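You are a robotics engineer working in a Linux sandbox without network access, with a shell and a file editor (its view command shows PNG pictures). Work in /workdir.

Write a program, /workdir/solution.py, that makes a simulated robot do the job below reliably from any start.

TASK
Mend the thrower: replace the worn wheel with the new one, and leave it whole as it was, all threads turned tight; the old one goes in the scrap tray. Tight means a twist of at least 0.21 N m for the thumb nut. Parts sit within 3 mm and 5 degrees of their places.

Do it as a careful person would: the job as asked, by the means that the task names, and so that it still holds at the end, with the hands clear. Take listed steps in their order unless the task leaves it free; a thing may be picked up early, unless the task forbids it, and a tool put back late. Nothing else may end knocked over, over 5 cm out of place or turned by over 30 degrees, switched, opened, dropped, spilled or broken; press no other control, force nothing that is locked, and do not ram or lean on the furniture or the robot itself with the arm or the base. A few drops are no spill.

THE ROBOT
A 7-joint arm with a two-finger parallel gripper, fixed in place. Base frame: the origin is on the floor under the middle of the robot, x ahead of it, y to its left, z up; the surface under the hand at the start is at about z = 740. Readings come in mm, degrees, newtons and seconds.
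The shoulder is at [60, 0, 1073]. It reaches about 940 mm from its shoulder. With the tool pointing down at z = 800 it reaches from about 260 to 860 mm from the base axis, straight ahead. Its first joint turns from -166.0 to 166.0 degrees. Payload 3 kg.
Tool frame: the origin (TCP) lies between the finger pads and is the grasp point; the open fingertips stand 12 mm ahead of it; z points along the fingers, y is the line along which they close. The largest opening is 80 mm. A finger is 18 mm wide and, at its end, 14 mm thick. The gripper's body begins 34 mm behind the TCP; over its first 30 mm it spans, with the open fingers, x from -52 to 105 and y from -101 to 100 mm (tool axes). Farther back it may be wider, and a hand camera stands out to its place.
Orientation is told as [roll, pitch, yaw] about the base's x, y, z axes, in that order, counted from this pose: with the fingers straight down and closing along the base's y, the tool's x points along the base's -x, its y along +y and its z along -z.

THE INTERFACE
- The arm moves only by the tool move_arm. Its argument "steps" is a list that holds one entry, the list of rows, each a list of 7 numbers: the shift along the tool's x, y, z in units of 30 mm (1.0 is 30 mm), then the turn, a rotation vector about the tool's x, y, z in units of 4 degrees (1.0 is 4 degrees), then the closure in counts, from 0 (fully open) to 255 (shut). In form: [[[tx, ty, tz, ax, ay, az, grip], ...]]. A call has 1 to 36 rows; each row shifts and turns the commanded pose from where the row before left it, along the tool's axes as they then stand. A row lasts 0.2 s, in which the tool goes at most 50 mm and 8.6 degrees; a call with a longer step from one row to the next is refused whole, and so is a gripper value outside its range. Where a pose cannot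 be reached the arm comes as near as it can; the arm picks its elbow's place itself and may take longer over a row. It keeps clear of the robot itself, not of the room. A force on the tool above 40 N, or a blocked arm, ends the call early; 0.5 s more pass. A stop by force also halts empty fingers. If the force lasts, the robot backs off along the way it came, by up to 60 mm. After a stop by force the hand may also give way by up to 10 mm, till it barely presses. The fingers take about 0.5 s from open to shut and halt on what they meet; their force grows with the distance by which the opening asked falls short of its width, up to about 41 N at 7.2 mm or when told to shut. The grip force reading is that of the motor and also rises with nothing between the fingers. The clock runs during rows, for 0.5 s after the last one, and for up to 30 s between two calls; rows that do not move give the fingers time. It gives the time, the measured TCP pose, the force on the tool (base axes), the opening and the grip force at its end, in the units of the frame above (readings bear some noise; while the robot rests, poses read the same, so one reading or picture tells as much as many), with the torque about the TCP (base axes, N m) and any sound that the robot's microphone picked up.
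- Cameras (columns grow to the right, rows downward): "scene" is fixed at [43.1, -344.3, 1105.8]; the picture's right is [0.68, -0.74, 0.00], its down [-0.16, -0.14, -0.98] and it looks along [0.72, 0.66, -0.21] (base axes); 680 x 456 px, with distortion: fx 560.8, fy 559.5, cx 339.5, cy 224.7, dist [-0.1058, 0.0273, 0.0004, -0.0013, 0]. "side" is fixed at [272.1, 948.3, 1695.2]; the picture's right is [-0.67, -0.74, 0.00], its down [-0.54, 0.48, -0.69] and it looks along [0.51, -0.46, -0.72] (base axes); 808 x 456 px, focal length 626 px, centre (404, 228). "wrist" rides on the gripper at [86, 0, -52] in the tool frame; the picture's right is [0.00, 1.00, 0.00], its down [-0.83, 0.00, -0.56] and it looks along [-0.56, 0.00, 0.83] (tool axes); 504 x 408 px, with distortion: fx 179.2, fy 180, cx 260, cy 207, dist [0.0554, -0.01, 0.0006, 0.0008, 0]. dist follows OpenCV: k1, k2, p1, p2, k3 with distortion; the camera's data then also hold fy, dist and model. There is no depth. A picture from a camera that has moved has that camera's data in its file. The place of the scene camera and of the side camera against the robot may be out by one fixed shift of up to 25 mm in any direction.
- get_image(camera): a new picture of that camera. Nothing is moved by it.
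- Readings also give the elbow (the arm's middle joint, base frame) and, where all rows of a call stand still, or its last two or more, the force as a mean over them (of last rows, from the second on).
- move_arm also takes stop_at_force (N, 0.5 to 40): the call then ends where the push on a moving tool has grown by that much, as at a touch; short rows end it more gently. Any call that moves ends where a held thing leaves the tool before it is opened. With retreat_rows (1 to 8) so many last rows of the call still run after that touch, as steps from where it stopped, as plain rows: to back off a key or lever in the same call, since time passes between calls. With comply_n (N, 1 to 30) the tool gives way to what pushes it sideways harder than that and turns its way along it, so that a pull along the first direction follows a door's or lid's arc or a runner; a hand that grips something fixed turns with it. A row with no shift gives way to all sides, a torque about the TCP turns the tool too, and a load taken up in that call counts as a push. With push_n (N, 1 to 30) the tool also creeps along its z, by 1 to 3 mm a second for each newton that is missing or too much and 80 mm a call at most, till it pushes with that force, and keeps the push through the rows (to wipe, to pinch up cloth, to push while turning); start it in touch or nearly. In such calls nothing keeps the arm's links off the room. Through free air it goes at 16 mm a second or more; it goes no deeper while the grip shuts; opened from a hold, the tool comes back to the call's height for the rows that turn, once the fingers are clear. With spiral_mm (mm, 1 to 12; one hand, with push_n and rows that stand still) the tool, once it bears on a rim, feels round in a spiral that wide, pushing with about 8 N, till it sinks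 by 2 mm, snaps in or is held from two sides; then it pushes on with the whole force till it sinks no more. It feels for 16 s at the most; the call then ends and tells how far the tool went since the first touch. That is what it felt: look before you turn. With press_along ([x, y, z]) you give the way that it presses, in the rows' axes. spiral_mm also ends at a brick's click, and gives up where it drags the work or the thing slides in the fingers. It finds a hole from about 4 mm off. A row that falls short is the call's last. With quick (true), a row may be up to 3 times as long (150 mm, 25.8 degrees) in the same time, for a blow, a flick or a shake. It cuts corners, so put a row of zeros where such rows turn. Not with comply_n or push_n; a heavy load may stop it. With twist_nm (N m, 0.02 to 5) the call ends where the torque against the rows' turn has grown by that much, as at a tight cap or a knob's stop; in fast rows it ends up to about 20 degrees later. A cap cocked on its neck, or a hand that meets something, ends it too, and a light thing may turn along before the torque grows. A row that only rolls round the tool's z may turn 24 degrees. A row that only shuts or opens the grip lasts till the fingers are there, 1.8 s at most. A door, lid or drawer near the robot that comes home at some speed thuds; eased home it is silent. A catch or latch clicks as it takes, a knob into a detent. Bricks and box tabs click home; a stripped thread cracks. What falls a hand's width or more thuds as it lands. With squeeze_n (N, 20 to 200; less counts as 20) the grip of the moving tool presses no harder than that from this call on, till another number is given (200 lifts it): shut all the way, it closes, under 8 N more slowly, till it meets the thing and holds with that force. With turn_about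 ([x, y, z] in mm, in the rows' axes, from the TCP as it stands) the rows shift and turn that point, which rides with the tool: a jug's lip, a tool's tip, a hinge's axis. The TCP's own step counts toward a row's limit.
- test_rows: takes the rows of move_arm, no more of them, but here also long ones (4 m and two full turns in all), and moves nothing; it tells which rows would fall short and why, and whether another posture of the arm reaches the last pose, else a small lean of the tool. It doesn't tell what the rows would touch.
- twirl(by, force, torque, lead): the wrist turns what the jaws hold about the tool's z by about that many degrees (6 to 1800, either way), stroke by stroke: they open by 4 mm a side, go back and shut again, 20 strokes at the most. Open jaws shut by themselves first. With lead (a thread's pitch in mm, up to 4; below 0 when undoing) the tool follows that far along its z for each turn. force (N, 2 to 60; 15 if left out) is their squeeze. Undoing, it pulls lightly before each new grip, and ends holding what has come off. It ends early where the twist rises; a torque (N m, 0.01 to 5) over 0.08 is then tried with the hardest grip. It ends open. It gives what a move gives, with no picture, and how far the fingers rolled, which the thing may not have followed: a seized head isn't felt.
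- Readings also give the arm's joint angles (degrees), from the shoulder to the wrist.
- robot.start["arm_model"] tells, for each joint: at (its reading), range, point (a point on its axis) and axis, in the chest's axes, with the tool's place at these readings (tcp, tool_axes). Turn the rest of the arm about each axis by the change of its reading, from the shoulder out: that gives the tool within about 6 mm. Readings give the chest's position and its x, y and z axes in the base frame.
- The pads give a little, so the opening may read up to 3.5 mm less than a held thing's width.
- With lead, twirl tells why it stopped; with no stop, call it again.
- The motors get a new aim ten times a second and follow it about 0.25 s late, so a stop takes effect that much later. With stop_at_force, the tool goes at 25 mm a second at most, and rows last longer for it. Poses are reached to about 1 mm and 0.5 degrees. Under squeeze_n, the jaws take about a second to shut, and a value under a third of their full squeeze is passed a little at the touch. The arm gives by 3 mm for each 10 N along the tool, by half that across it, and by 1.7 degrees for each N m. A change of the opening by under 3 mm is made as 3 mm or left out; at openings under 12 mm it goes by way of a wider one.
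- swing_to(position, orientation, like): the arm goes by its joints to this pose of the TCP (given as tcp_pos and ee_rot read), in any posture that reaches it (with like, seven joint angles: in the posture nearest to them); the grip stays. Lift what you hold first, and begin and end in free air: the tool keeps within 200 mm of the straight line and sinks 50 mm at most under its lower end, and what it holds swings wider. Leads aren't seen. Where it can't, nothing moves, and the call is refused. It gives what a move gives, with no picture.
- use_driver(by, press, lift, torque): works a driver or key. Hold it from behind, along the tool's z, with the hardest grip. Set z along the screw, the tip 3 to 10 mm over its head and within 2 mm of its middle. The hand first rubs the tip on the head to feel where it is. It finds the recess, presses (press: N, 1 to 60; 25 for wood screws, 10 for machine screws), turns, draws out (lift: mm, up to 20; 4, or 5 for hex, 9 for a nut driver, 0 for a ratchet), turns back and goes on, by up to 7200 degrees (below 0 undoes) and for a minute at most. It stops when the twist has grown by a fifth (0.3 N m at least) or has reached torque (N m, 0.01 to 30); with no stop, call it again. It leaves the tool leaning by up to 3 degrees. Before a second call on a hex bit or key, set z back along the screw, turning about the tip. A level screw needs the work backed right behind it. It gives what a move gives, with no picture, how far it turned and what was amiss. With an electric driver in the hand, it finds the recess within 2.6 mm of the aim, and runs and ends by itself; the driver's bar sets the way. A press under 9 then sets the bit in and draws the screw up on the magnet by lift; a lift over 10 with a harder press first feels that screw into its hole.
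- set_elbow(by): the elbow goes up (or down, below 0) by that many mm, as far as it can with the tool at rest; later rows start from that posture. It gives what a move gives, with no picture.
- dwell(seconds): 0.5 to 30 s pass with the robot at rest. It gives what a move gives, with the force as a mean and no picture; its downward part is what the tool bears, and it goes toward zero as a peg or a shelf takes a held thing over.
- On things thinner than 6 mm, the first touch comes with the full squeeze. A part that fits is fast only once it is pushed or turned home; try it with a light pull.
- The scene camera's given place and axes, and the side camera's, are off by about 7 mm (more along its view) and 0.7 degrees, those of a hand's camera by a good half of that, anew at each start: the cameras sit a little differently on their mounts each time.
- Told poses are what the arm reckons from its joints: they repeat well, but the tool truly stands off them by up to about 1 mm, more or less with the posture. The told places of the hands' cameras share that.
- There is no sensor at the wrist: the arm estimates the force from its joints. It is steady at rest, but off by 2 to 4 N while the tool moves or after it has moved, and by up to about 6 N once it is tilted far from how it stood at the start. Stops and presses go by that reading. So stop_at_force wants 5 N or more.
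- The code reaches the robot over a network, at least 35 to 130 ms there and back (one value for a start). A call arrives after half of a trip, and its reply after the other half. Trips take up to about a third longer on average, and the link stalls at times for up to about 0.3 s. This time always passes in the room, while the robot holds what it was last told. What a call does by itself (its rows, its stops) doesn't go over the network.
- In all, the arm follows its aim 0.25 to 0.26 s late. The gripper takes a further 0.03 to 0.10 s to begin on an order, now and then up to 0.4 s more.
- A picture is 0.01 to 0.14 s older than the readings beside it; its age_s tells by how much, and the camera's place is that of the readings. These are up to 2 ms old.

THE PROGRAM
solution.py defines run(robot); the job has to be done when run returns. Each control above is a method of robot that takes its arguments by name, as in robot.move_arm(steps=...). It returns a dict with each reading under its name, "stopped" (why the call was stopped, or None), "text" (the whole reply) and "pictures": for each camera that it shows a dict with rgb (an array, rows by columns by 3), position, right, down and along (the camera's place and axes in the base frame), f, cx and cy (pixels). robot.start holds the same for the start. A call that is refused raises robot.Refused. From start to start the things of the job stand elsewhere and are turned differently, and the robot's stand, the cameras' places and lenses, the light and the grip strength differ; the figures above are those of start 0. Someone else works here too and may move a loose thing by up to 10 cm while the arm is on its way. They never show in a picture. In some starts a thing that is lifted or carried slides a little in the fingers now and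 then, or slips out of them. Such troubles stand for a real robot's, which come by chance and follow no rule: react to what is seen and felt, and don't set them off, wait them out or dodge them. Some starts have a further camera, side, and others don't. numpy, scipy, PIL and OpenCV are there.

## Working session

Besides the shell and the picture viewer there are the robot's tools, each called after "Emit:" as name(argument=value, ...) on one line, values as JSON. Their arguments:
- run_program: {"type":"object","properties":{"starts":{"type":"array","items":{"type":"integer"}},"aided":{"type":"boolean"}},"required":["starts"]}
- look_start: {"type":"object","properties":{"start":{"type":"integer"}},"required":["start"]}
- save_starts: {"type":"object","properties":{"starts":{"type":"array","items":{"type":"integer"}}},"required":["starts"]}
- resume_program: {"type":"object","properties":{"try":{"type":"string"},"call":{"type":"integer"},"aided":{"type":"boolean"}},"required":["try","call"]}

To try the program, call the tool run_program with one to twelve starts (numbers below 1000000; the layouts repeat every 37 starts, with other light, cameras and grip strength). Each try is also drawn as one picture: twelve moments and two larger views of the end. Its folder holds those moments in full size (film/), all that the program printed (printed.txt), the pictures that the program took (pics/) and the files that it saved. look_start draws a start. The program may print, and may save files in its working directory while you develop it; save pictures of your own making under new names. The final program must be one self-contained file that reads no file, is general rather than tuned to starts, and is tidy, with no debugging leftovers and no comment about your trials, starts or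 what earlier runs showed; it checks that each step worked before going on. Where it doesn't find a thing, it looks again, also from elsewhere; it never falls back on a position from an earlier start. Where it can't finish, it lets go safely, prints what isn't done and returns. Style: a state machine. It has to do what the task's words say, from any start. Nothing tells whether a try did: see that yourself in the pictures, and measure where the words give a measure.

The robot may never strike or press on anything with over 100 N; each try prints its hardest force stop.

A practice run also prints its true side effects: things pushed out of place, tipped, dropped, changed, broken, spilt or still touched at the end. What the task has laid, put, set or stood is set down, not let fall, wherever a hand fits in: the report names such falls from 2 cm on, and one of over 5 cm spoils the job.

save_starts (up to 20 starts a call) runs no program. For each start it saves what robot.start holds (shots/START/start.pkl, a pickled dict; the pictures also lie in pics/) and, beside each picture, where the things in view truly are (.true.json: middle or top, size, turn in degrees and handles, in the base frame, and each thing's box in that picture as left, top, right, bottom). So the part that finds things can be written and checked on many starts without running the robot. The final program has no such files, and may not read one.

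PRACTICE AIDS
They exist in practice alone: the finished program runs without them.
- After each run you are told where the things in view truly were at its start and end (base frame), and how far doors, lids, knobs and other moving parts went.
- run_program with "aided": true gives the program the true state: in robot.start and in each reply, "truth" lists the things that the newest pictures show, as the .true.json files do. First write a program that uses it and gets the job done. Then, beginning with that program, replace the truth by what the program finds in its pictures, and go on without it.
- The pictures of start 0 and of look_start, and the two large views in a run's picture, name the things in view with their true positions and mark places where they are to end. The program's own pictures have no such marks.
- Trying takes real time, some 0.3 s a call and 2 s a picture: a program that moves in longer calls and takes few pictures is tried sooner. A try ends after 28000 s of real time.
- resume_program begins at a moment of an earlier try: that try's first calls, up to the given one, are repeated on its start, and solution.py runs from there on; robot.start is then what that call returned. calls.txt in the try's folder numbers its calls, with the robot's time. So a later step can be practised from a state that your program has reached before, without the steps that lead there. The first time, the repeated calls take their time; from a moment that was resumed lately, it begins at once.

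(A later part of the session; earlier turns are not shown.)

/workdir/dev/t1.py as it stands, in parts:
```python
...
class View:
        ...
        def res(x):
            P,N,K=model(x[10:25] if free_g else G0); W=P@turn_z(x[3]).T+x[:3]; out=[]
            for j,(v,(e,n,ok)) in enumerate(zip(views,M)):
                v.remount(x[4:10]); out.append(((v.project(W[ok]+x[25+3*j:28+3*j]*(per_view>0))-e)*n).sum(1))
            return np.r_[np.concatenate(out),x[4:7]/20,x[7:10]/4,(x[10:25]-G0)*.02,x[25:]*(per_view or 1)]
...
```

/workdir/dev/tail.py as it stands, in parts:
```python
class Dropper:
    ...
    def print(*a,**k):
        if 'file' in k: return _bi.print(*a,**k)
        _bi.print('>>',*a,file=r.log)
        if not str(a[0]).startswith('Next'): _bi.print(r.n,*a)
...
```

Emit:
run_program(starts=[0,2,3,5,7,8,9,11,12,20], aided=true)

```text
start 0: the program ran to its end; ended at 1731 s after 782 calls; force stops 0; side effects: none; picture: runs/024_start0/film.png
truly, at the start (base frame, mm): drive wheel middle [700.0, 457.0, 809.0], turned -90.0 degrees; brass spacer middle [700.0, 457.0, 827.0], turned -90.0 degrees; new wheel middle [750.0, 124.0, 754.0], turned 167.0 degrees; blue hood middle [725.0, 400.0, 831.0], turned -90.0 degrees; thumb nut middle [781.0, 472.0, 867.0], turned -90.0 degrees; thumb nut middle [781.0, 328.0, 867.0], turned -90.0 degrees; thrower scrap top [815.0, -20.0, 744.0], turned -90.0 degrees
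truly, at the end (base frame, mm): drive wheel middle [700.0, 457.0, 809.0], turned -90.0 degrees; brass spacer middle [700.0, 457.0, 827.0], turned -90.0 degrees; new wheel middle [549.0, 516.0, 754.0], turned 124.0 degrees; brass spacer middle [713.0, 400.0, 786.0], turned 46.0 degrees; blue hood middle [527.0, 64.0, 788.0], turned -90.0 degrees; shaft cap middle [700.0, 457.0, 839.0], turned -90.0 degrees; shaft cap middle [551.0, 946.0, 750.0], turned -91.0 degrees; thumb nut middle [499.0, 328.0, 752.0], turned -20.0 degrees; thumb nut middle [510.0, 410.0, 752.0], turned 103.0 degrees; worn wheel middle [700.0, 343.0, 809.0], turned -90.0 degrees; thrower scrap top [815.0, -20.0, 744.0], turned -90.0 degrees
0 cwd /workdir/runs/024_start0
27 The new wheel is upright on the table, with room round it, tilted by 0 degrees.
155 == cycle 0 spacer
177 The spacer is found somewhere else, tilted by 0 degrees.
194 == result PARKED 30 calls [([574.0, 550.0, 744.0], 0)]
194 == cycle 1 shaft cap
296 trouble: the shaft cap is nowhere to be seen
360 trouble: the shaft cap is nowhere to be seen
451 trouble: the shaft cap is nowhere to be seen
452 == result LOST 248 calls []
452 == cycle 2 thumb nut
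475 The thumb nut is found somewhere else, tilted by 90 degrees.
481 Another look is needed: something is in the hand's way.
494 The thumb nut is found somewhere else, tilted by 65 degrees.
511 == result PARKED 49 calls [([551.0, 406.0, 752.0], 0)]
511 == cycle 3 spacer
525 The spacer is found somewhere else, tilted by 0 degrees.
549 The spacer is found somewhere else, tilted by 0 degrees.
549 trouble: the hand cannot get at the spacer
562 The spacer is found somewhere else, tilted by 0 degrees.
562 trouble: the hand cannot get at the spacer
575 The spacer is found somewhere else, tilted by 0 degrees.
575 trouble: the hand cannot get at the spacer
576 == result LOST 41 calls [([713.0, 400.0, 786.0], 180)]
576 == cycle 4 shaft cap
576 == cycle 5 thumb nut
599 The thumb nut is found somewhere else, tilted by 90 degrees.
605 Another look is needed: the hand does not hold the thumb nut.
618 The thumb nut is found somewhere else, tilted by 65 degrees.
644 The thumb nut is upright on the table, with room round it, tilted by 0 degrees.
645 == result PARKED 59 calls [([499.0, 328.0, 752.0], 0)]
645 == cycle 6 new wheel
668 The new wheel is found somewhere else, tilted by 90 degrees.
694 The new wheel is upright on the table, with room round it, tilted by 0 degrees.
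695 == result PARKED 40 calls [([549.0, 516.0, 754.0], 0)]
695 == cycle 7 shaft cap
695 == cycle 8 thumb nut
728 The thumb nut is found somewhere else, tilted by 180 degrees.
755 The thumb nut is found somewhere else, tilted by 65 degrees.
781 The thumb nut is upright on the table, with room round it, tilted by 0 degrees.
782 == result PARKED 78 calls [([510.0, 410.0, 752.0], 0)]
782 The thrower is mended.
782 thrower (array([725.8 , 399.07, 854.9 ]), -0.57) mount [ 1.55  3.62  0.88  0.2  -0.48  0.17] clock [538. 404. 830.] 782

start 2: the program ran to its end; ended at 2561 s after 1091 calls; force stops 0; side effects: none; picture: runs/024_start2/film.png
truly, at the start (base frame, mm): new wheel middle [624.0, 135.0, 754.0], turned 54.0 degrees; blue hood middle [625.0, 400.0, 831.0], turned -90.0 degrees; thumb nut middle [681.0, 472.0, 867.0], turned -90.0 degrees; thumb nut middle [681.0, 328.0, 867.0], turned -90.0 degrees; thrower scrap top [715.0, -20.0, 744.0], turned -90.0 degrees
truly, at the end (base frame, mm): 
lted by 90 degrees.
320 The shaft cap is found somewhere else, tilted by 90 degrees.
346 The shaft cap is found somewhere else, tilted by 180 degrees.
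374 The shaft cap is found somewhere else, tilted by 180 degrees.
403 The shaft cap is found somewhere else, tilted by 90 degrees.
429 The shaft cap is found somewhere else, tilted by 90 degrees.
455 The shaft cap is found somewhere else, tilted by 180 degrees.
470 trouble: the shaft cap will not stand upright
485 The shaft cap is found somewhere else, tilted by 180 degrees.
514 The shaft cap is found somewhere else, tilted by 90 degrees.
540 The shaft cap is found somewhere else, tilted by 90 degrees.
566 The shaft cap is found somewhere else, tilted by 90 degrees.
592 The shaft cap is found somewhere else, tilted by 180 degrees.
620 The shaft cap is found somewhere else, tilted by 180 degrees.
649 The shaft cap is found somewhere else, tilted by 90 degrees.
675 The shaft cap is found somewhere else, tilted by 90 degrees.
690 trouble: the shaft cap will not stand upright
703 The shaft cap is found somewhere else, tilted by 180 degrees.
731 The shaft cap is found somewhere else, tilted by 180 degrees.
760 The shaft cap is found somewhere else, tilted by 90 degrees.
786 The shaft cap is found somewhere else, tilted by 90 degrees.
812 The shaft cap is found somewhere else, tilted by 90 degrees.
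838 The shaft cap is found somewhere else, tilted by 90 degrees.
864 The shaft cap is found somewhere else, tilted by 90 degrees.
890 The shaft cap is found somewhere else, tilted by 90 degrees.
905 trouble: the shaft cap will not stand upright
906 == result LOST 656 calls []
906 == cycle 3 thumb nut
929 The thumb nut is found somewhere else, tilted by 180 degrees.
955 The thumb nut is found somewhere else, tilted by 65 degrees.
981 The thumb nut is upright on the table, with room round it, tilted by 0 degrees.
982 == result PARKED 66 calls []
982 == cycle 4 spacer
1005 The spacer is upright on the table, with room round it, tilted by 0 degrees.
1006 == result PARKED 14 calls []
1006 == cycle 5 shaft cap
1006 == cycle 6 thumb nut
1031 The thumb nut is found somewhere else, tilted by 0 degrees.
1048 == result PARKED 32 calls []
1048 == cycle 7 spacer
1071 The spacer is found somewhere else, tilted by 0 degrees.
1091 == result PARKED 33 calls []
1091 == cycle 8 shaft cap
1091 The thrower is mended.
1091 thrower (array([625.49, 399.45, 855.  ]), 0.11) mount [-1.7   0.34 -1.91  0.53  0.26  0.16] clock [374. 428. 819.] 1091

start 3: the program ran to its end; ended at 2088 s after 938 calls; force stops 0; side effects: thrower spacer1 on the floor; thrower nut1 on the floor; picture: runs/024_start3/film.png
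truly, at the start (base frame, mm): drive wheel middle [600.0, 557.0, 809.0], turned -90.0 degrees; new wheel middle [776.0, 351.0, 754.0], turned -10.0 degrees; blue hood middle [625.0, 500.0, 831.0], turned -90.0 degrees; thumb nut middle [681.0, 572.0, 867.0], turned -90.0 degrees; thumb nut middle [681.0, 428.0, 867.0], turned -90.0 degrees; worn wheel middle [600.0, 443.0, 809.0], turned -90.0 degrees; thrower scrap top [644.0, 287.0, 744.0], turned -89.0 degrees
truly, at the end (base frame, mm): drive wheel middle [600.0, 557.0, 809.0], turned -90.0 degrees; new wheel middle [476.0, 489.0, 754.0], turned 30.0 degrees; blue hood middle [440.0, 165.0, 788.0], turned -90.0 degrees; shaft cap middle [371.0, 430.0, 747.0], turned 65.0 degrees; thumb nut middle [448.0, 575.0, 752.0], turned 136.0 degrees; thumb nut middle [578.0, 752.0, 17.0], turned 122.0 degrees; worn wheel middle [600.0, 443.0, 809.0], turned -90.0 degrees; thrower scrap top [643.0, 286.0, 744.0], turned -89.0 degrees; scrap tray middle [643.0, 286.0, 755.0], turned -89.0 degrees; tennis ball middle [940.0, 100.0, 776.0], turned -90.0 degrees; tennis ball middle [935.0, 15.0, 776.0], turned -90.0 degrees
e, tilted by 65 degrees.
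  STOP 280 scrap_wheel/put_aside/park/travel/cross/glide stopped in row 7: the held thing left the tool; the commanded pose is now the measured one
280 trouble: the arm was stopped in row 7: the held thing left the tool
293 The thumb nut is upright on the table, with room round it, tilted by 0 degrees.
294 == result PARKED 61 calls [([384.0, 514.0, 752.0], 0)]
294 == cycle 2 spacer
332 trouble: the spacer is nowhere to be seen
360 trouble: the spacer is nowhere to be seen
388 trouble: the spacer is nowhere to be seen
389 == result LOST 85 calls []
389 == cycle 3 shaft cap
412 The shaft cap is found somewhere else, tilted by 180 degrees.
438 The shaft cap is found somewhere else, tilted by 90 degrees.
464 The shaft cap is upright on the table, with room round it, tilted by 0 degrees.
465 == result PARKED 66 calls [([449.0, 409.0, 747.0], 0)]
465 == cycle 4 thumb nut
488 The thumb nut is found somewhere else, tilted by 180 degrees.
514 The thumb nut is found somewhere else, tilted by 65 degrees.
540 The thumb nut is upright on the table, with room round it, tilted by 0 degrees.
541 == result PARKED 66 calls [([448.0, 575.0, 752.0], 0)]
541 == cycle 5 new wheel
  STOP 549 scrap_wheel/travel/cross/glide stopped in row 9: the held thing left the tool; the commanded pose is now the measured one
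549 before the drop: the arm was stopped in row 9: the held thing left the tool
562 The new wheel is found somewhere else, tilted by 0 degrees.
579 == result PARKED 30 calls [([476.0, 489.0, 754.0], 0)]
579 == cycle 6 shaft cap
604 The shaft cap is found somewhere else, tilted by 180 degrees.
  STOP 612 scrap_wheel/put_aside/park/travel/cross/glide stopped in row 18: the held thing left the tool; the commanded pose is now the measured one
612 trouble: the arm was stopped in row 18: the held thing left the tool
625 The shaft cap is found somewhere else, tilted by 90 degrees.
651 The shaft cap is found somewhere else, tilted by 90 degrees.
677 The shaft cap is upright on the table, with room round it, tilted by 0 degrees.
678 == result PARKED 89 calls [([371.0, 430.0, 747.0], 0)]
678 == cycle 7 thumb nut
782 trouble: the thumb nut is nowhere to be seen
864 trouble: the thumb nut is nowhere to be seen
937 trouble: the thumb nut is nowhere to be seen
938 == result LOST 250 calls []
938 == cycle 8 spacer
938 The thrower is mended.
938 thrower (array([624.79, 500.22, 855.9 ]), 0.05) mount [ 1.61 -4.2  -3.5  -0.44 -0.28 -0.18] clock [528. 134. 904.] 938

start 5: the program ran to its end; ended at 2020 s after 969 calls; force stops 0; side effects: none; picture: runs/024_start5/film.png
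truly, at the start (base frame, mm): drive wheel middle [600.0, 457.0, 809.0], turned -90.0 degrees; new wheel middle [730.0, 200.0, 754.0], turned 67.0 degrees; blue hood middle [625.0, 400.0, 831.0], turned -90.0 degrees; thumb nut middle [681.0, 472.0, 867.0], turned -90.0 degrees; thumb nut middle [681.0, 328.0, 867.0], turned -90.0 degrees; thrower scrap top [715.0, -20.0, 744.0], turned -90.0 degrees
truly, at the end (base frame, mm): 
else, tilted by 180 degrees.
546 The thumb nut is found somewhere else, tilted by 180 degrees.
560 The thumb nut is found somewhere else, tilted by 180 degrees.
574 The thumb nut is found somewhere else, tilted by 180 degrees.
588 The thumb nut is found somewhere else, tilted by 180 degrees.
602 The thumb nut is found somewhere else, tilted by 180 degrees.
616 The thumb nut is found somewhere else, tilted by 180 degrees.
619 trouble: the thumb nut could not be picked up
632 The thumb nut is found somewhere else, tilted by 180 degrees.
646 The thumb nut is found somewhere else, tilted by 180 degrees.
660 The thumb nut is found somewhere else, tilted by 180 degrees.
674 The thumb nut is found somewhere else, tilted by 180 degrees.
688 The thumb nut is found somewhere else, tilted by 180 degrees.
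702 The thumb nut is found somewhere else, tilted by 180 degrees.
716 The thumb nut is found somewhere else, tilted by 180 degrees.
730 The thumb nut is found somewhere else, tilted by 180 degrees.
733 trouble: the thumb nut could not be picked up
746 The thumb nut is found somewhere else, tilted by 180 degrees.
760 The thumb nut is found somewhere else, tilted by 180 degrees.
774 The thumb nut is found somewhere else, tilted by 180 degrees.
788 The thumb nut is found somewhere else, tilted by 180 degrees.
802 The thumb nut is found somewhere else, tilted by 180 degrees.
816 The thumb nut is found somewhere else, tilted by 180 degrees.
830 The thumb nut is found somewhere else, tilted by 180 degrees.
844 The thumb nut is found somewhere else, tilted by 180 degrees.
847 trouble: the thumb nut could not be picked up
848 == result LOST 343 calls []
848 == cycle 7 spacer
871 The spacer is found somewhere else, tilted by 0 degrees.
  STOP 879 scrap_wheel/put_aside/park/travel/cross/glide stopped in row 10: the held thing left the tool; the commanded pose is now the measured one
879 trouble: the arm was stopped in row 10: the held thing left the tool
892 The spacer is upright on the table, with room round it, tilted by 0 degrees.
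893 == result PARKED 35 calls []
893 == cycle 8 shaft cap
916 The shaft cap is found somewhere else, tilted by 180 degrees.
942 The shaft cap is found somewhere else, tilted by 90 degrees.
968 The shaft cap is upright on the table, with room round it, tilted by 0 degrees.
969 == result PARKED 66 calls []
969 The thrower is mended.
969 thrower (array([625.04, 399.55, 854.9 ]), -0.68) mount [4.94 1.37 2.63 0.24 0.11 0.01] clock [480. 411. 834.] 969

start 7: the program ran to its end; ended at 1346 s after 608 calls; force stops 0; side effects: thrower nut1 on the floor; picture: runs/024_start7/film.png
truly, at the start (base frame, mm): drive wheel middle [650.0, 457.0, 809.0], turned -90.0 degrees; brass spacer middle [650.0, 457.0, 827.0], turned -90.0 degrees; new wheel middle [613.0, 62.0, 754.0], turned -126.0 degrees; blue hood middle [675.0, 400.0, 831.0], turned -90.0 degrees; thumb nut middle [731.0, 472.0, 867.0], turned -90.0 degrees; thumb nut middle [731.0, 328.0, 867.0], turned -90.0 degrees; thrower scrap top [765.0, 202.0, 744.0], turned -167.0 degrees
truly, at the end (base frame, mm): drive wheel middle [650.0, 457.0, 809.0], turned -90.0 degrees; brass spacer middle [650.0, 457.0, 827.0], turned -90.0 degrees; new wheel middle [506.0, 510.0, 754.0], turned -95.0 degrees; brass spacer middle [507.0, 408.0, 744.0], turned 110.0 degrees; blue hood middle [779.0, -36.0, 788.0], turned -90.0 degrees; shaft cap middle [650.0, 457.0, 839.0], turned -90.0 degrees; shaft cap middle [847.0, 659.0, 747.0], turned 74.0 degrees; thumb nut middle [462.0, 328.0, 752.0], turned -21.0 degrees; thumb nut middle [-1.0, 254.0, 17.0], turned -96.0 degrees; worn wheel middle [650.0, 343.0, 809.0], turned -90.0 degrees; thrower scrap top [765.0, 202.0, 744.0], turned -167.0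 degrees; scrap tray middle [765.0, 202.0, 755.0], turned -167.0 degrees
0 cwd /workdir/runs/024_start7
27 The new wheel is upright on the table, with room round it, tilted by 0 degrees.
143 == cycle 0 thumb nut
211 trouble: the thumb nut is nowhere to be seen
275 trouble: the thumb nut is nowhere to be seen
339 trouble: the thumb nut is nowhere to be seen
340 == result LOST 187 calls []
340 == cycle 1 spacer
363 The spacer is upright on the table, with room round it, tilted by 0 degrees.
364 == result PARKED 14 calls [([528.0, 381.0, 744.0], 0)]
364 == cycle 2 shaft cap
387 The shaft cap is upright on the table, with room round it, tilted by 0 degrees.
388 == result PARKED 14 calls [([635.0, 599.0, 747.0], 0)]
388 == cycle 3 thumb nut
388 == cycle 4 spacer
411 The spacer is found somewhere else, tilted by 0 degrees.
428 == result PARKED 30 calls [([507.0, 408.0, 744.0], 180)]
428 == cycle 5 shaft cap
473 The shaft cap is found somewhere else, tilted by 0 degrees.
473 trouble: the hand cannot get at the shaft cap
486 The shaft cap is found somewhere else, tilted by 0 degrees.
486 trouble: the hand cannot get at the shaft cap
499 The shaft cap is found somewhere else, tilted by 0 degrees.
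499 trouble: the hand cannot get at the shaft cap
500 == result LOST 62 calls []
500 == cycle 6 thumb nut
523 The thumb nut is found somewhere else, tilted by 180 degrees.
550 The thumb nut is found somewhere else, tilted by 65 degrees.
568 == result PARKED 58 calls [([462.0, 328.0, 752.0], 0)]
568 == cycle 7 new wheel
591 The new wheel is found somewhere else, tilted by 0 degrees.
608 == result PARKED 30 calls [([506.0, 510.0, 754.0], 180)]
608 == cycle 8 shaft cap
608 The thrower is mended.
608 thrower (array([676.09, 399.12, 855.  ]), -1.08) mount [ 0.14 -3.84  6.27 -0.19 -1.03  0.81] clock [506. 509. 827.] 608

start 8: the program ran to its end; ended at 1944 s after 808 calls; force stops 0; side effects: none; picture: runs/024_start8/film.png
truly, at the start (base frame, mm): drive wheel middle [600.0, 557.0, 809.0], turned -90.0 degrees; new wheel middle [577.0, 279.0, 754.0], turned 95.0 degrees; blue hood middle [625.0, 500.0, 831.0], turned -90.0 degrees; thumb nut middle [681.0, 572.0, 867.0], turned -90.0 degrees; thumb nut middle [681.0, 428.0, 867.0], turned -90.0 degrees; thrower scrap top [715.0, 80.0, 744.0], turned -90.0 degrees
truly, at the end (base frame, mm): drive wheel middle [600.0, 557.0, 809.0], turned -90.0 degrees; brass spacer middle [600.0, 557.0, 827.0], turned -90.0 degrees; new wheel middle [555.0, 300.0, 754.0], turned -47.0 degrees; brass spacer middle [498.0, 483.0, 744.0], turned 85.0 degrees; blue hood middle [410.0, 225.0, 788.0], turned -90.0 degrees; shaft cap middle [600.0, 557.0, 839.0], turned -90.0 degrees; shaft cap middle [513.0, 405.0, 747.0], turned -169.0 degrees; thumb nut middle [377.0, 469.0, 752.0], turned -50.0 degrees; thumb nut middle [451.0, 569.0, 752.0], turned 58.0 degrees; worn wheel middle [600.0, 442.0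, 809.0], turned -90.0 degrees; thrower scrap top [715.0, 80.0, 744.0], turned -90.0 degrees
where else, tilted by 90 degrees.
414 Another look is needed: something is in the hand's way.
427 The shaft cap is found somewhere else, tilted by 105 degrees.
427 trouble: the hand cannot get at the shaft cap
440 The shaft cap is found somewhere else, tilted by 90 degrees.
445 Another look is needed: something is in the hand's way.
458 The shaft cap is found somewhere else, tilted by 90 degrees.
463 Another look is needed: something is in the hand's way.
476 The shaft cap is found somewhere else, tilted by 90 degrees.
481 Another look is needed: something is in the hand's way.
494 The shaft cap is found somewhere else, tilted by 90 degrees.
500 Another look is needed: something is in the hand's way.
513 The shaft cap is found somewhere else, tilted by 90 degrees.
519 Another look is needed: something is in the hand's way.
532 The shaft cap is found somewhere else, tilted by 90 degrees.
538 Another look is needed: something is in the hand's way.
551 The shaft cap is found somewhere else, tilted by 90 degrees.
557 Another look is needed: something is in the hand's way.
570 The shaft cap is found somewhere else, tilted by 90 degrees.
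576 Another look is needed: something is in the hand's way.
578 trouble: the shaft cap could not be picked up
591 The shaft cap is found somewhere else, tilted by 107 degrees.
591 trouble: the hand cannot get at the shaft cap
592 == result LOST 235 calls []
592 == cycle 4 thumb nut
615 The thumb nut is found somewhere else, tilted by 180 degrees.
641 The thumb nut is found somewhere else, tilted by 65 degrees.
658 == result PARKED 56 calls [([377.0, 469.0, 752.0], 0)]
658 == cycle 5 new wheel
681 The new wheel is upright on the table, with room round it, tilted by 0 degrees.
682 == result PARKED 14 calls [([555.0, 300.0, 754.0], 0)]
682 == cycle 6 shaft cap
682 == cycle 7 thumb nut
705 The thumb nut is found somewhere else, tilted by 180 degrees.
731 The thumb nut is found somewhere else, tilted by 180 degrees.
757 The thumb nut is found somewhere else, tilted by 65 degrees.
783 The thumb nut is upright on the table, with room round it, tilted by 0 degrees.
784 == result PARKED 92 calls [([451.0, 569.0, 752.0], 0)]
784 == cycle 8 spacer
807 The spacer is upright on the table, with room round it, tilted by 0 degrees.
808 == result PARKED 14 calls [([498.0, 483.0, 744.0], 0)]
808 The thrower is mended.
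808 thrower (array([625.59, 499.75, 855.5 ]), -0.35) mount [ -3.01   1.94 -12.12   0.09   0.16   0.19] clock [527. 481. 830.] 808

start 9: the program ran to its end; ended at 2401 s after 1027 calls; force stops 0; side effects: none; picture: runs/024_start9/film.png
truly, at the start (base frame, mm): new wheel middle [644.0, 95.0, 754.0], turned -5.0 degrees; blue hood middle [675.0, 400.0, 831.0], turned -90.0 degrees; thumb nut middle [731.0, 472.0, 867.0], turned -90.0 degrees; thumb nut middle [731.0, 328.0, 867.0], turned -90.0 degrees; worn wheel middle [650.0, 343.0, 809.0], turned -90.0 degrees; thrower scrap top [765.0, -20.0, 744.0], turned -90.0 degrees
truly, at the end (base frame, mm): 
d somewhere else, tilted by 180 degrees.
592 The thumb nut is found somewhere else, tilted by 65 degrees.
618 The thumb nut is upright on the table, with room round it, tilted by 0 degrees.
619 == result PARKED 139 calls [([505.0, 499.0, 752.0], 0)]
619 == cycle 7 new wheel
642 The new wheel is found somewhere else, tilted by 0 degrees.
659 == result PARKED 30 calls []
659 == cycle 8 shaft cap
682 The shaft cap is found somewhere else, tilted by 180 degrees.
688 Another look is needed: something is in the hand's way.
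701 The shaft cap is found somewhere else, tilted by 180 degrees.
715 The shaft cap is found somewhere else, tilted by 180 degrees.
729 The shaft cap is found somewhere else, tilted by 180 degrees.
743 The shaft cap is found somewhere else, tilted by 180 degrees.
757 The shaft cap is found somewhere else, tilted by 180 degrees.
771 The shaft cap is found somewhere else, tilted by 180 degrees.
785 The shaft cap is found somewhere else, tilted by 180 degrees.
788 trouble: the shaft cap could not be picked up
801 The shaft cap is found somewhere else, tilted by 180 degrees.
807 Another look is needed: something is in the hand's way.
820 The shaft cap is found somewhere else, tilted by 180 degrees.
834 The shaft cap is found somewhere else, tilted by 180 degrees.
848 The shaft cap is found somewhere else, tilted by 180 degrees.
862 The shaft cap is found somewhere else, tilted by 180 degrees.
876 The shaft cap is found somewhere else, tilted by 180 degrees.
890 The shaft cap is found somewhere else, tilted by 180 degrees.
904 The shaft cap is found somewhere else, tilted by 180 degrees.
907 trouble: the shaft cap could not be picked up
920 The shaft cap is found somewhere else, tilted by 180 degrees.
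926 Another look is needed: something is in the hand's way.
939 The shaft cap is found somewhere else, tilted by 180 degrees.
953 The shaft cap is found somewhere else, tilted by 180 degrees.
967 The shaft cap is found somewhere else, tilted by 180 degrees.
981 The shaft cap is found somewhere else, tilted by 180 degrees.
995 The shaft cap is found somewhere else, tilted by 180 degrees.
1009 The shaft cap is found somewhere else, tilted by 180 degrees.
1023 The shaft cap is found somewhere else, tilted by 180 degrees.
1026 trouble: the shaft cap could not be picked up
1027 == result LOST 358 calls []
1027 The thrower is mended.
1027 thrower (array([674.47, 400.65, 854.8 ]), 1.01) mount [-3.8   0.05 -1.28  0.17  0.89 -0.79] clock [534. 227. 820.] 1027

start 11: the program ran to its end; ended at 1860 s after 851 calls; force stops 0; side effects: thrower cap1 on the floor; picture: runs/024_start11/film.png
truly, at the start (base frame, mm): drive wheel middle [600.0, 407.0, 809.0], turned -90.0 degrees; new wheel middle [475.0, 61.0, 754.0], turned -134.0 degrees; blue hood middle [625.0, 350.0, 831.0], turned -90.0 degrees; thumb nut middle [681.0, 422.0, 867.0], turned -90.0 degrees; thumb nut middle [681.0, 278.0, 867.0], turned -90.0 degrees; thrower scrap top [694.0, 148.0, 744.0], turned 82.0 degrees; scrap tray middle [694.0, 148.0, 755.0], turned 82.0 degrees
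truly, at the end (base frame, mm): 
0 cwd /workdir/runs/024_start11
27 The new wheel is upright on the table, with room round it, tilted by 0 degrees.
125 == cycle 0 shaft cap
167 The shaft cap is found somewhere else, tilted by 90 degrees.
193 The shaft cap is upright on the table, with room round it, tilted by 0 degrees.
194 == result PARKED 60 calls [([416.0, 255.0, 747.0], 0)]
194 == cycle 1 thumb nut
214 The thumb nut is found somewhere else, tilted by 65 degrees.
214 trouble: the hand cannot get at the thumb nut
224 The thumb nut is found somewhere else, tilted by 65 degrees.
224 trouble: the hand cannot get at the thumb nut
234 The thumb nut is found somewhere else, tilted by 65 degrees.
234 trouble: the hand cannot get at the thumb nut
235 == result LOST 31 calls [([665.0, 351.0, 795.0], 65)]
235 == cycle 2 new wheel
258 The new wheel is found somewhere else, tilted by 0 degrees.
275 == result PARKED 30 calls [([454.0, 439.0, 754.0], 180)]
275 == cycle 3 shaft cap
355 The shaft cap is found somewhere else, tilted by 0 degrees.
372 == result PARKED 87 calls [([416.0, 260.0, 747.0], 0)]
372 == cycle 4 thumb nut
392 The thumb nut is found somewhere else, tilted by 65 degrees.
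392 trouble: the hand cannot get at the thumb nut
402 The thumb nut is found somewhere else, tilted by 65 degrees.
402 trouble: the hand cannot get at the thumb nut
412 The thumb nut is found somewhere else, tilted by 65 degrees.
412 trouble: the hand cannot get at the thumb nut
413 == result LOST 31 calls [([665.0, 351.0, 795.0], 65)]
413 == cycle 5 spacer
436 The spacer is upright on the table, with room round it, tilted by 0 degrees.
437 == result PARKED 14 calls [([493.0, 342.0, 744.0], 0)]
437 == cycle 6 shaft cap
582 trouble: the shaft cap is nowhere to be seen
701 trouble: the shaft cap is nowhere to be seen
811 trouble: the shaft cap is nowhere to be seen
812 == result LOST 365 calls []
812 == cycle 7 thumb nut
812 == cycle 8 spacer
834 The spacer is found somewhere else, tilted by 0 degrees.
851 == result PARKED 30 calls []
851 The thrower is mended.
851 thrower (array([624.73, 350.44, 854.9 ]), 0.36) mount [ 2.91 -2.8  -6.   -0.46  0.3  -0.58] clock [455. 339. 820.] 851

start 12: the program ran to its end; ended at 1314 s after 639 calls; force stops 0; side effects: thrower wheel1 on the floor; picture: runs/024_start12/film.png
truly, at the start (base frame, mm): drive wheel middle [600.0, 457.0, 809.0], turned -90.0 degrees; new wheel middle [536.0, 182.0, 754.0], turned -10.0 degrees; blue hood middle [625.0, 400.0, 831.0], turned -90.0 degrees; thumb nut middle [681.0, 472.0, 867.0], turned -90.0 degrees; thumb nut middle [681.0, 328.0, 867.0], turned -90.0 degrees; thrower scrap top [715.0, -20.0, 744.0], turned -90.0 degrees
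truly, at the end (base frame, mm): drive wheel middle [600.0, 457.0, 809.0], turned -90.0 degrees; brass spacer middle [600.0, 457.0, 827.0], turned -90.0 degrees; new wheel middle [1002.0, 2428.0, 30.0], turned -10.0 degrees; brass spacer middle [419.0, 267.0, 744.0], turned 1.0 degrees; blue hood middle [440.0, 666.0, 788.0], turned -90.0 degrees; shaft cap middle [600.0, 457.0, 839.0], turned -90.0 degrees; shaft cap middle [643.0, 406.0, 789.0], turned 138.0 degrees; thumb nut middle [371.0, 515.0, 753.0], turned -102.0 degrees; thumb nut middle [466.0, 351.0, 752.0], turned 49.0 degrees; worn wheel middle [600.0, 343.0, 809.0], turned -89.0 degrees; thrower scrap top [715.0, -20.0, 744.0], turned -90.0 degrees
heel is nowhere to be seen
187 trouble: the new wheel is nowhere to be seen
213 trouble: the new wheel is nowhere to be seen
214 == result LOST 79 calls []
214 == cycle 1 shaft cap
228 The shaft cap is upright on the table, with room round it, tilted by 0 degrees.
251 The shaft cap is found somewhere else, tilted by 0 degrees.
268 == result PARKED 30 calls [([452.0, 290.0, 747.0], 0)]
268 == cycle 2 thumb nut
290 The thumb nut is found somewhere else, tilted by 180 degrees.
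296 Another look is needed: something is in the hand's way.
308 The thumb nut is found somewhere else, tilted by 180 degrees.
334 The thumb nut is found somewhere else, tilted by 65 degrees.
351 == result PARKED 73 calls [([436.0, 349.0, 752.0], 0)]
351 == cycle 3 spacer
376 The spacer is found somewhere else, tilted by 0 degrees.
393 == result PARKED 32 calls [([476.0, 431.0, 744.0], 0)]
393 == cycle 4 shaft cap
427 The shaft cap is upright on the table, with room round it, tilted by 0 degrees.
428 == result PARKED 25 calls [([323.0, 283.0, 747.0], 0)]
428 == cycle 5 thumb nut
451 The thumb nut is found somewhere else, tilted by 90 degrees.
477 The thumb nut is upright on the table, with room round it, tilted by 0 degrees.
478 == result PARKED 40 calls [([466.0, 351.0, 752.0], 0)]
478 == cycle 6 spacer
501 The spacer is found somewhere else, tilted by 90 degrees.
527 The spacer is upright on the table, with room round it, tilted by 0 degrees.
528 == result PARKED 40 calls [([419.0, 267.0, 744.0], 180)]
528 == cycle 7 shaft cap
550 The shaft cap is found somewhere else, tilted by 0 degrees.
550 trouble: the hand cannot get at the shaft cap
563 The shaft cap is found somewhere else, tilted by 0 degrees.
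563 trouble: the hand cannot get at the shaft cap
576 The shaft cap is found somewhere else, tilted by 0 degrees.
576 trouble: the hand cannot get at the shaft cap
577 == result LOST 40 calls [([643.0, 406.0, 789.0], 0)]
577 == cycle 8 thumb nut
612 The thumb nut is found somewhere else, tilted by 65 degrees.
612 trouble: the hand cannot get at the thumb nut
625 The thumb nut is found somewhere else, tilted by 65 degrees.
625 trouble: the hand cannot get at the thumb nut
638 The thumb nut is found somewhere else, tilted by 65 degrees.
638 trouble: the hand cannot get at the thumb nut
639 == result LOST 52 calls [([371.0, 515.0, 753.0], 65)]
639 The thrower is mended.
639 thrower (array([625.04, 399.97, 855.2 ]), 0.06) mount [-1.04 -1.06  3.87 -0.19  0.05 -0.5 ] clock [399. 521. 844.] 639

start 20: the program ran to its end; ended at 2822 s after 1266 calls; force stops 0; side effects: thrower nut1 on the floor; picture: runs/024_start20/film.png
truly, at the start (base frame, mm): new wheel middle [626.0, 188.0, 754.0], turned -94.0 degrees; blue hood middle [625.0, 400.0, 831.0], turned -90.0 degrees; thumb nut middle [681.0, 472.0, 867.0], turned -90.0 degrees; thumb nut middle [681.0, 328.0, 867.0], turned -90.0 degrees; worn wheel middle [600.0, 343.0, 809.0], turned -90.0 degrees; thrower scrap top [715.0, -20.0, 744.0], turned -90.0 degrees
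truly, at the end (base frame, mm): drive wheel middle [600.0, 457.0, 809.0], turned -90.0 degrees; brass spacer middle [600.0, 457.0, 827.0], turned -90.0 degrees; new wheel middle [677.0, 130.0, 754.0], turned -65.0 degrees; blue hood middle [456.0, 95.0, 788.0], turned -90.0 degrees; shaft cap middle [600.0, 457.0, 839.0], turned -90.0 degrees; thumb nut middle [456.0, 489.0, 752.0], turned -64.0 degrees; thumb nut middle [360.0, -30.0, 17.0], turned 110.0 degrees; worn wheel middle [600.0, 342.0, 809.0], turned -91.0 degrees; thrower scrap top [715.0, -20.0, 744.0], turned -90.0 degrees; scrap tray middle [715.0, -20.0, 755.0], turned -90.0 degrees; tennis ball middle [940.0, 0.0, 776.0], turned -90.0 degrees; tennis ball middle [935.0, -85.0, 776.0], turned -90.0 degrees
owhere to be seen
423 The spacer is found somewhere else, tilted by 0 degrees.
423 trouble: the hand cannot get at the spacer
435 The spacer is found somewhere else, tilted by 0 degrees.
435 trouble: the hand cannot get at the spacer
436 == result LOST 59 calls [([610.0, 399.0, 786.0], 0)]
436 == cycle 5 shaft cap
459 The shaft cap is found somewhere else, tilted by 90 degrees.
485 The shaft cap is found somewhere else, tilted by 90 degrees.
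511 The shaft cap is found somewhere else, tilted by 90 degrees.
537 The shaft cap is found somewhere else, tilted by 90 degrees.
563 The shaft cap is found somewhere else, tilted by 90 degrees.
589 The shaft cap is found somewhere else, tilted by 90 degrees.
615 The shaft cap is found somewhere else, tilted by 90 degrees.
641 The shaft cap is found somewhere else, tilted by 90 degrees.
656 trouble: the shaft cap will not stand upright
669 The shaft cap is found somewhere else, tilted by 90 degrees.
695 The shaft cap is found somewhere else, tilted by 90 degrees.
721 The shaft cap is found somewhere else, tilted by 90 degrees.
747 The shaft cap is found somewhere else, tilted by 90 degrees.
773 The shaft cap is found somewhere else, tilted by 90 degrees.
799 The shaft cap is found somewhere else, tilted by 90 degrees.
825 The shaft cap is found somewhere else, tilted by 90 degrees.
851 The shaft cap is found somewhere else, tilted by 90 degrees.
866 trouble: the shaft cap will not stand upright
879 The shaft cap is found somewhere else, tilted by 90 degrees.
905 The shaft cap is found somewhere else, tilted by 90 degrees.
931 The shaft cap is found somewhere else, tilted by 90 degrees.
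957 The shaft cap is found somewhere else, tilted by 90 degrees.
983 The shaft cap is found somewhere else, tilted by 90 degrees.
1009 The shaft cap is found somewhere else, tilted by 90 degrees.
1034 The shaft cap is found somewhere else, tilted by 90 degrees.
1059 The shaft cap is found somewhere else, tilted by 90 degrees.
1074 trouble: the shaft cap will not stand upright
1075 == result LOST 629 calls [([474.0, 410.0, 750.0], 90)]
1075 == cycle 6 thumb nut
1150 trouble: the thumb nut is nowhere to be seen
1200 trouble: the thumb nut is nowhere to be seen
1265 trouble: the thumb nut is nowhere to be seen
1266 == result LOST 181 calls []
1266 == cycle 7 spacer
1266 == cycle 8 shaft cap
1266 The thrower is mended.
1266 thrower (array([625.21, 399.65, 855.7 ]), 0.1) mount [-1.07 -2.07  7.94 -0.09  0.14 -0.16] clock [536.  54. 906.] 1266
```

```bash
cd /workdir/dev; cat > sm.py <<'E'
# compact summary of torture runs
import sys,re,glob,itertools
for d in sorted(glob.glob(f'../runs/{sys.argv[1]}_*')):
    L=open(d+'/printed.txt').read().splitlines(); log=open(d+'/log.txt').read().splitlines()
    m=re.findall(r'-?\d+\.?\d*',L[-1].split('thrower')[-1]); print(d.split('/')[-1],'T',m[:2])
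    cyc=[]
    for l in L:
        if '== cycle' in l: cyc.append([l])
        elif cyc: cyc[-1].append(l)
    for c in cyc:
        if not any('result' in l for l in c): continue
        n0=int(c[0].split()[0]); name=c[0].split()[-1]; res=[l for l in c if 'result' in l][0]; n1=int(res.split()[0])
        ev=[]
        for l in c[1:]:
            if 'tilted by' in l: ev.append(l.split()[-2])
            elif 'Another' in l: ev.append('blocked' if 'way' in l else 'miss')
            elif 'trouble:' in l: ev.append('['+' '.join(l.split()[-4:])+']')
        ev=[k+(f'x{n}' if (n:=len(list(g)))>1 else '') for k,g in itertools.groupby(ev)]
        land=''
        for l in log:
            if l[0].isdigit() and n0+8<int(l.split()[0])<=n1 and ' PIC' in l and 'locate' in l:
                f=[x for x in l.split('PIC ')[1].split('; ') if name+' [' in x]
                if f: land=f[0].split(name)[1].replace('.0',''); break
        print(f'  {n0}-{n1} {name}{land} {res.split()[3]}',' '.join(ev)[:110])
E
python sm.py 024
```

```text
024_start0 T ['725.8', '399.07']
  155-194 spacer [658, 439, 786] y31 t0 PARKED 0
  194-452 cap [551, 946, 750] y-91 t90 LOST [nowhere to be seen]x3
  452-511 nut [621, 409, 753] y-80 t65 PARKED 90 blocked 65
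  511-576 spacer [713, 400, 786] y46 t180 LOST 0x2 [get at the spacer] 0 [get at the spacer] 0 [get at the spacer]
  576-645 nut [642, 155, 753] y-89 t65 PARKED 90 miss 65 0
  645-695 wheel [764, 182, 768] y-19 t90 PARKED 90 0
  695-782 nut [528, 417, 753] y99 t65 PARKED 180 65 0
024_start11 T ['624.73', '350.44']
  125-194 cap [350, 268, 750] y-71 t90 PARKED 90 0
  194-235 nut [665, 351, 795] y-72 t65 LOST 65 [at the thumb nut] 65 [at the thumb nut] 65 [at the thumb nut]
  235-275 wheel PARKED 0
  275-372 cap [450, 316, 747] y-178 t0 PARKED 0
  372-413 nut [336, 398, 752] y-105 t180 LOST 65 [at the thumb nut] 65 [at the thumb nut] 65 [at the thumb nut]
  413-437 spacer [493, 342, 744] y110 t0 PARKED 0
  437-812 cap LOST [nowhere to be seen]x3
  812-851 spacer [515, 330, 744] y-51 t180 PARKED 0
024_start12 T ['625.04', '399.97']
  125-214 wheel [952, 1954, 30] y85 t90 LOST [nowhere to be seen]x3
  214-268 cap [548, 337, 789] y-98 t0 PARKED 0x2
  268-351 nut [624, 393, 797] y-93 t164 PARKED 180 blocked 180 65
  351-393 spacer [470, 248, 744] y96 t0 PARKED 0
  393-428 cap [323, 283, 747] y-24 t0 PARKED 0
  428-478 nut [551, 395, 797] y-88 t94 PARKED 90 0
  478-528 spacer [443, 411, 752] y156 t90 PARKED 90 0
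  528-577 cap [643, 406, 789] y138 t0 LOST 0 [at the shaft cap] 0 [at the shaft cap] 0 [at the shaft cap]
  577-639 nut [371, 515, 753] y-102 t65 LOST 65 [at the thumb nut] 65 [at the thumb nut] 65 [at the thumb nut]
024_start2 T ['625.49', '399.45']
  125-201 nut [456, 501, 753] y-160 t65 PARKED 180 65 0
  201-240 wheel [631, 260, 758] y36 t171 PARKED 9
  240-906 cap LOST 180 90x2 180x2 90x2 180 [will not stand upright] 180 90x3 180x2 90x2 [will not stand upright] 180x2 90x6 [will
  906-982 nut PARKED 180 65 0
  982-1006 spacer PARKED 0
  1006-1048 nut PARKED 0
  1048-1091 spacer PARKED 0
024_start20 T ['625.21', '399.65']
  125-185 nut [552, 497, 794] y-53 t0 PARKED 0
  185-209 wheel [677, 130, 754] y-65 t180 PARKED 0
  209-291 cap [355, 313, 747] y-170 t180 PARKED 180 90 0
  291-367 nut [452, 380, 752] y-141 t180 PARKED 180 65 0
  367-436 spacer [610, 399, 786] y-105 t0 LOST [nowhere to be seen] 0 [get at the spacer] 0 [get at the spacer]
  436-1075 cap [326, 282, 750] y-67 t90 LOST 90x8 [will not stand upright] 90x8 [will not stand upright] 90x8 [will not stand upright]
  1075-1266 nut [360, -30, 17] y110 t95 LOST [nowhere to be seen]x3
024_start3 T ['624.79', '500.22']
  162-223 cap [374, 400, 750] y-66 t90 PARKED 90 [thing left the tool] 0
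  223-294 nut [435, 748, 752] y-110 t180 PARKED 180 65 [thing left the tool] 0
  294-389 spacer [69, 444, 6] y86 t180 LOST [nowhere to be seen]x3
  389-465 cap [499, 409, 747] y43 t180 PARKED 180 90 0
  465-541 nut [521, 562, 752] y-172 t180 PARKED 180 65 0
  541-579 wheel [728, 371, 754] y30 t0 PARKED 0
  579-678 cap [280, 447, 747] y164 t180 PARKED 180 [thing left the tool] 90x2 0
  678-938 nut [250, 937, 17] y-59 t95 LOST [nowhere to be seen]x3
024_start5 T ['625.04', '399.55']
  123-164 nut [664, 401, 794] y-2 t180 LOST 180 [at the thumb nut] 180 [at the thumb nut] 180 [at the thumb nut]
  164-214 wheel LOST 90 [at the new wheel] 90 [at the new wheel] 90 [at the new wheel]
  214-342 cap PARKED 180 90 180 90 0
  342-432 nut PARKED 0 180 65 0
  432-471 spacer PARKED 0
  471-495 cap PARKED 0
  495-848 nut LOST 180x8 [not be picked up] 180x8 [not be picked up] 180x8 [not be picked up]
  848-893 spacer PARKED 0 [thing left the tool] 0
  893-969 cap PARKED 180 90 0
024_start7 T ['676.09', '399.12']
  143-340 nut [-1, 254, 17] y-96 t95 LOST [nowhere to be seen]x3
  340-364 spacer [528, 381, 744] y-18 t0 PARKED 0
  364-388 cap [635, 599, 747] y37 t0 PARKED 0
  388-428 spacer PARKED 0
  428-500 cap [847, 659, 747] y74 t0 LOST 0 [at the shaft cap] 0 [at the shaft cap] 0 [at the shaft cap]
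  500-568 nut [462, 333, 753] y-4 t65 PARKED 180 65
  568-608 wheel [638, 220, 754] y-85 t180 PARKED 0
024_start8 T ['625.59', '499.75']
  149-173 cap [427, 697, 747] y39 t0 PARKED 0
  173-307 nut [469, 389, 753] y-165 t65 PARKED 90 miss 90 blocked 65 90 0
  307-347 spacer [512, 523, 744] y8 t0 PARKED 0
  347-592 cap [532, 462, 749] y-71 t91 LOST 90 blocked 90 blocked 90 blocked 105 [at the shaft cap] 90 blocked 90 blocked 90 blocked 90 blocked 90 blocked
  592-658 nut [383, 481, 752] y160 t180 PARKED 180 65
  658-682 wheel [555, 300, 754] y-47 t0 PARKED 0
  682-784 nut [509, 376, 752] y-87 t180 PARKED 180x2 65 0
  784-808 spacer [498, 483, 744] y85 t0 PARKED 0
024_start9 T ['674.47', '400.65']
  146-232 nut [671, 354, 835] y-14 t0 PARKED 27 1 78 64
  232-255 spacer [540, 397, 744] y-171 t180 PARKED 0
  255-295 cap [625, 404, 789] y144 t0 PARKED 0
  295-382 nut [556, 420, 752] y-137 t180 PARKED 180 [thing left the tool] 180 65
  382-420 spacer [545, 383, 744] y91 t0 PARKED 0x2
  420-470 cap [479, 342, 750] y-94 t90 PARKED 90 0
  470-619 nut [537, 433, 755] y-137 t95 PARKED 90x3 [thing left the tool] 180 65 0
  619-659 wheel PARKED 0
  659-1027 cap LOST 180 blocked 180x7 [not be picked up] 180 blocked 180x7 [not be picked up] 180 blocked 180x7 [not be picked up]
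```

```bash
cd /workdir; ls; ls dev; wc -l dev/p*.py; cat dev/build.sh; cat dev/drops.py
```

```text
dev
pics
runs
shots
solution.py
start0
base.py
build.sh
cm.py
collect.py
core_solution.py
data
dbg.py
drops.py
ds
dv.py
e1.py
e10.py
e2.py
e3.py
e4.py
e5.py
e6.py
e7.py
e8.py
e9.py
elb.py
ext.py
fk.py
harness.py
lg.sh
mk.py
mont.py
ortho.py
p1_arm.py
p1_old.py
p2_parts.py
p3_vision.py
p4_table.py
p5_job.py
pick.py
pv.py
slides.py
sm.py
snap
t1.py
t10.py
t11.py
t12.py
t13.py
t14.py
t15.py
t16.py
t17.py
t2.py
t3.py
t4.py
t5.py
t6.py
t7.py
t8.py
t9.py
tail.py
v1
x1.py
zoom.py
  322 dev/p1_arm.py
  134 dev/p1_old.py
  134 dev/p2_parts.py
  381 dev/p3_vision.py
  138 dev/p4_table.py
  868 dev/p5_job.py
    8 dev/pick.py
    7 dev/pv.py
 1992 total
#!/bin/bash
# usage: build.sh [final | TRY CALL]
cd /workdir/dev
cat p1_arm.py p2_parts.py p3_vision.py p4_table.py p5_job.py > core_solution.py
if [ "$1" = final ]; then cp core_solution.py ../solution.py
else (cat core_solution.py harness.py; if [ -n "$1" ]; then echo "REPLAY,UPTO='$1',$2"; else echo "REPLAY,UPTO=None,0"; fi; cat drops.py tail.py) > ../solution.py; fi
python -m py_compile ../solution.py && rm -rf ../__pycache__
SEED=0
TORTURE=9
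DROPS={}
```

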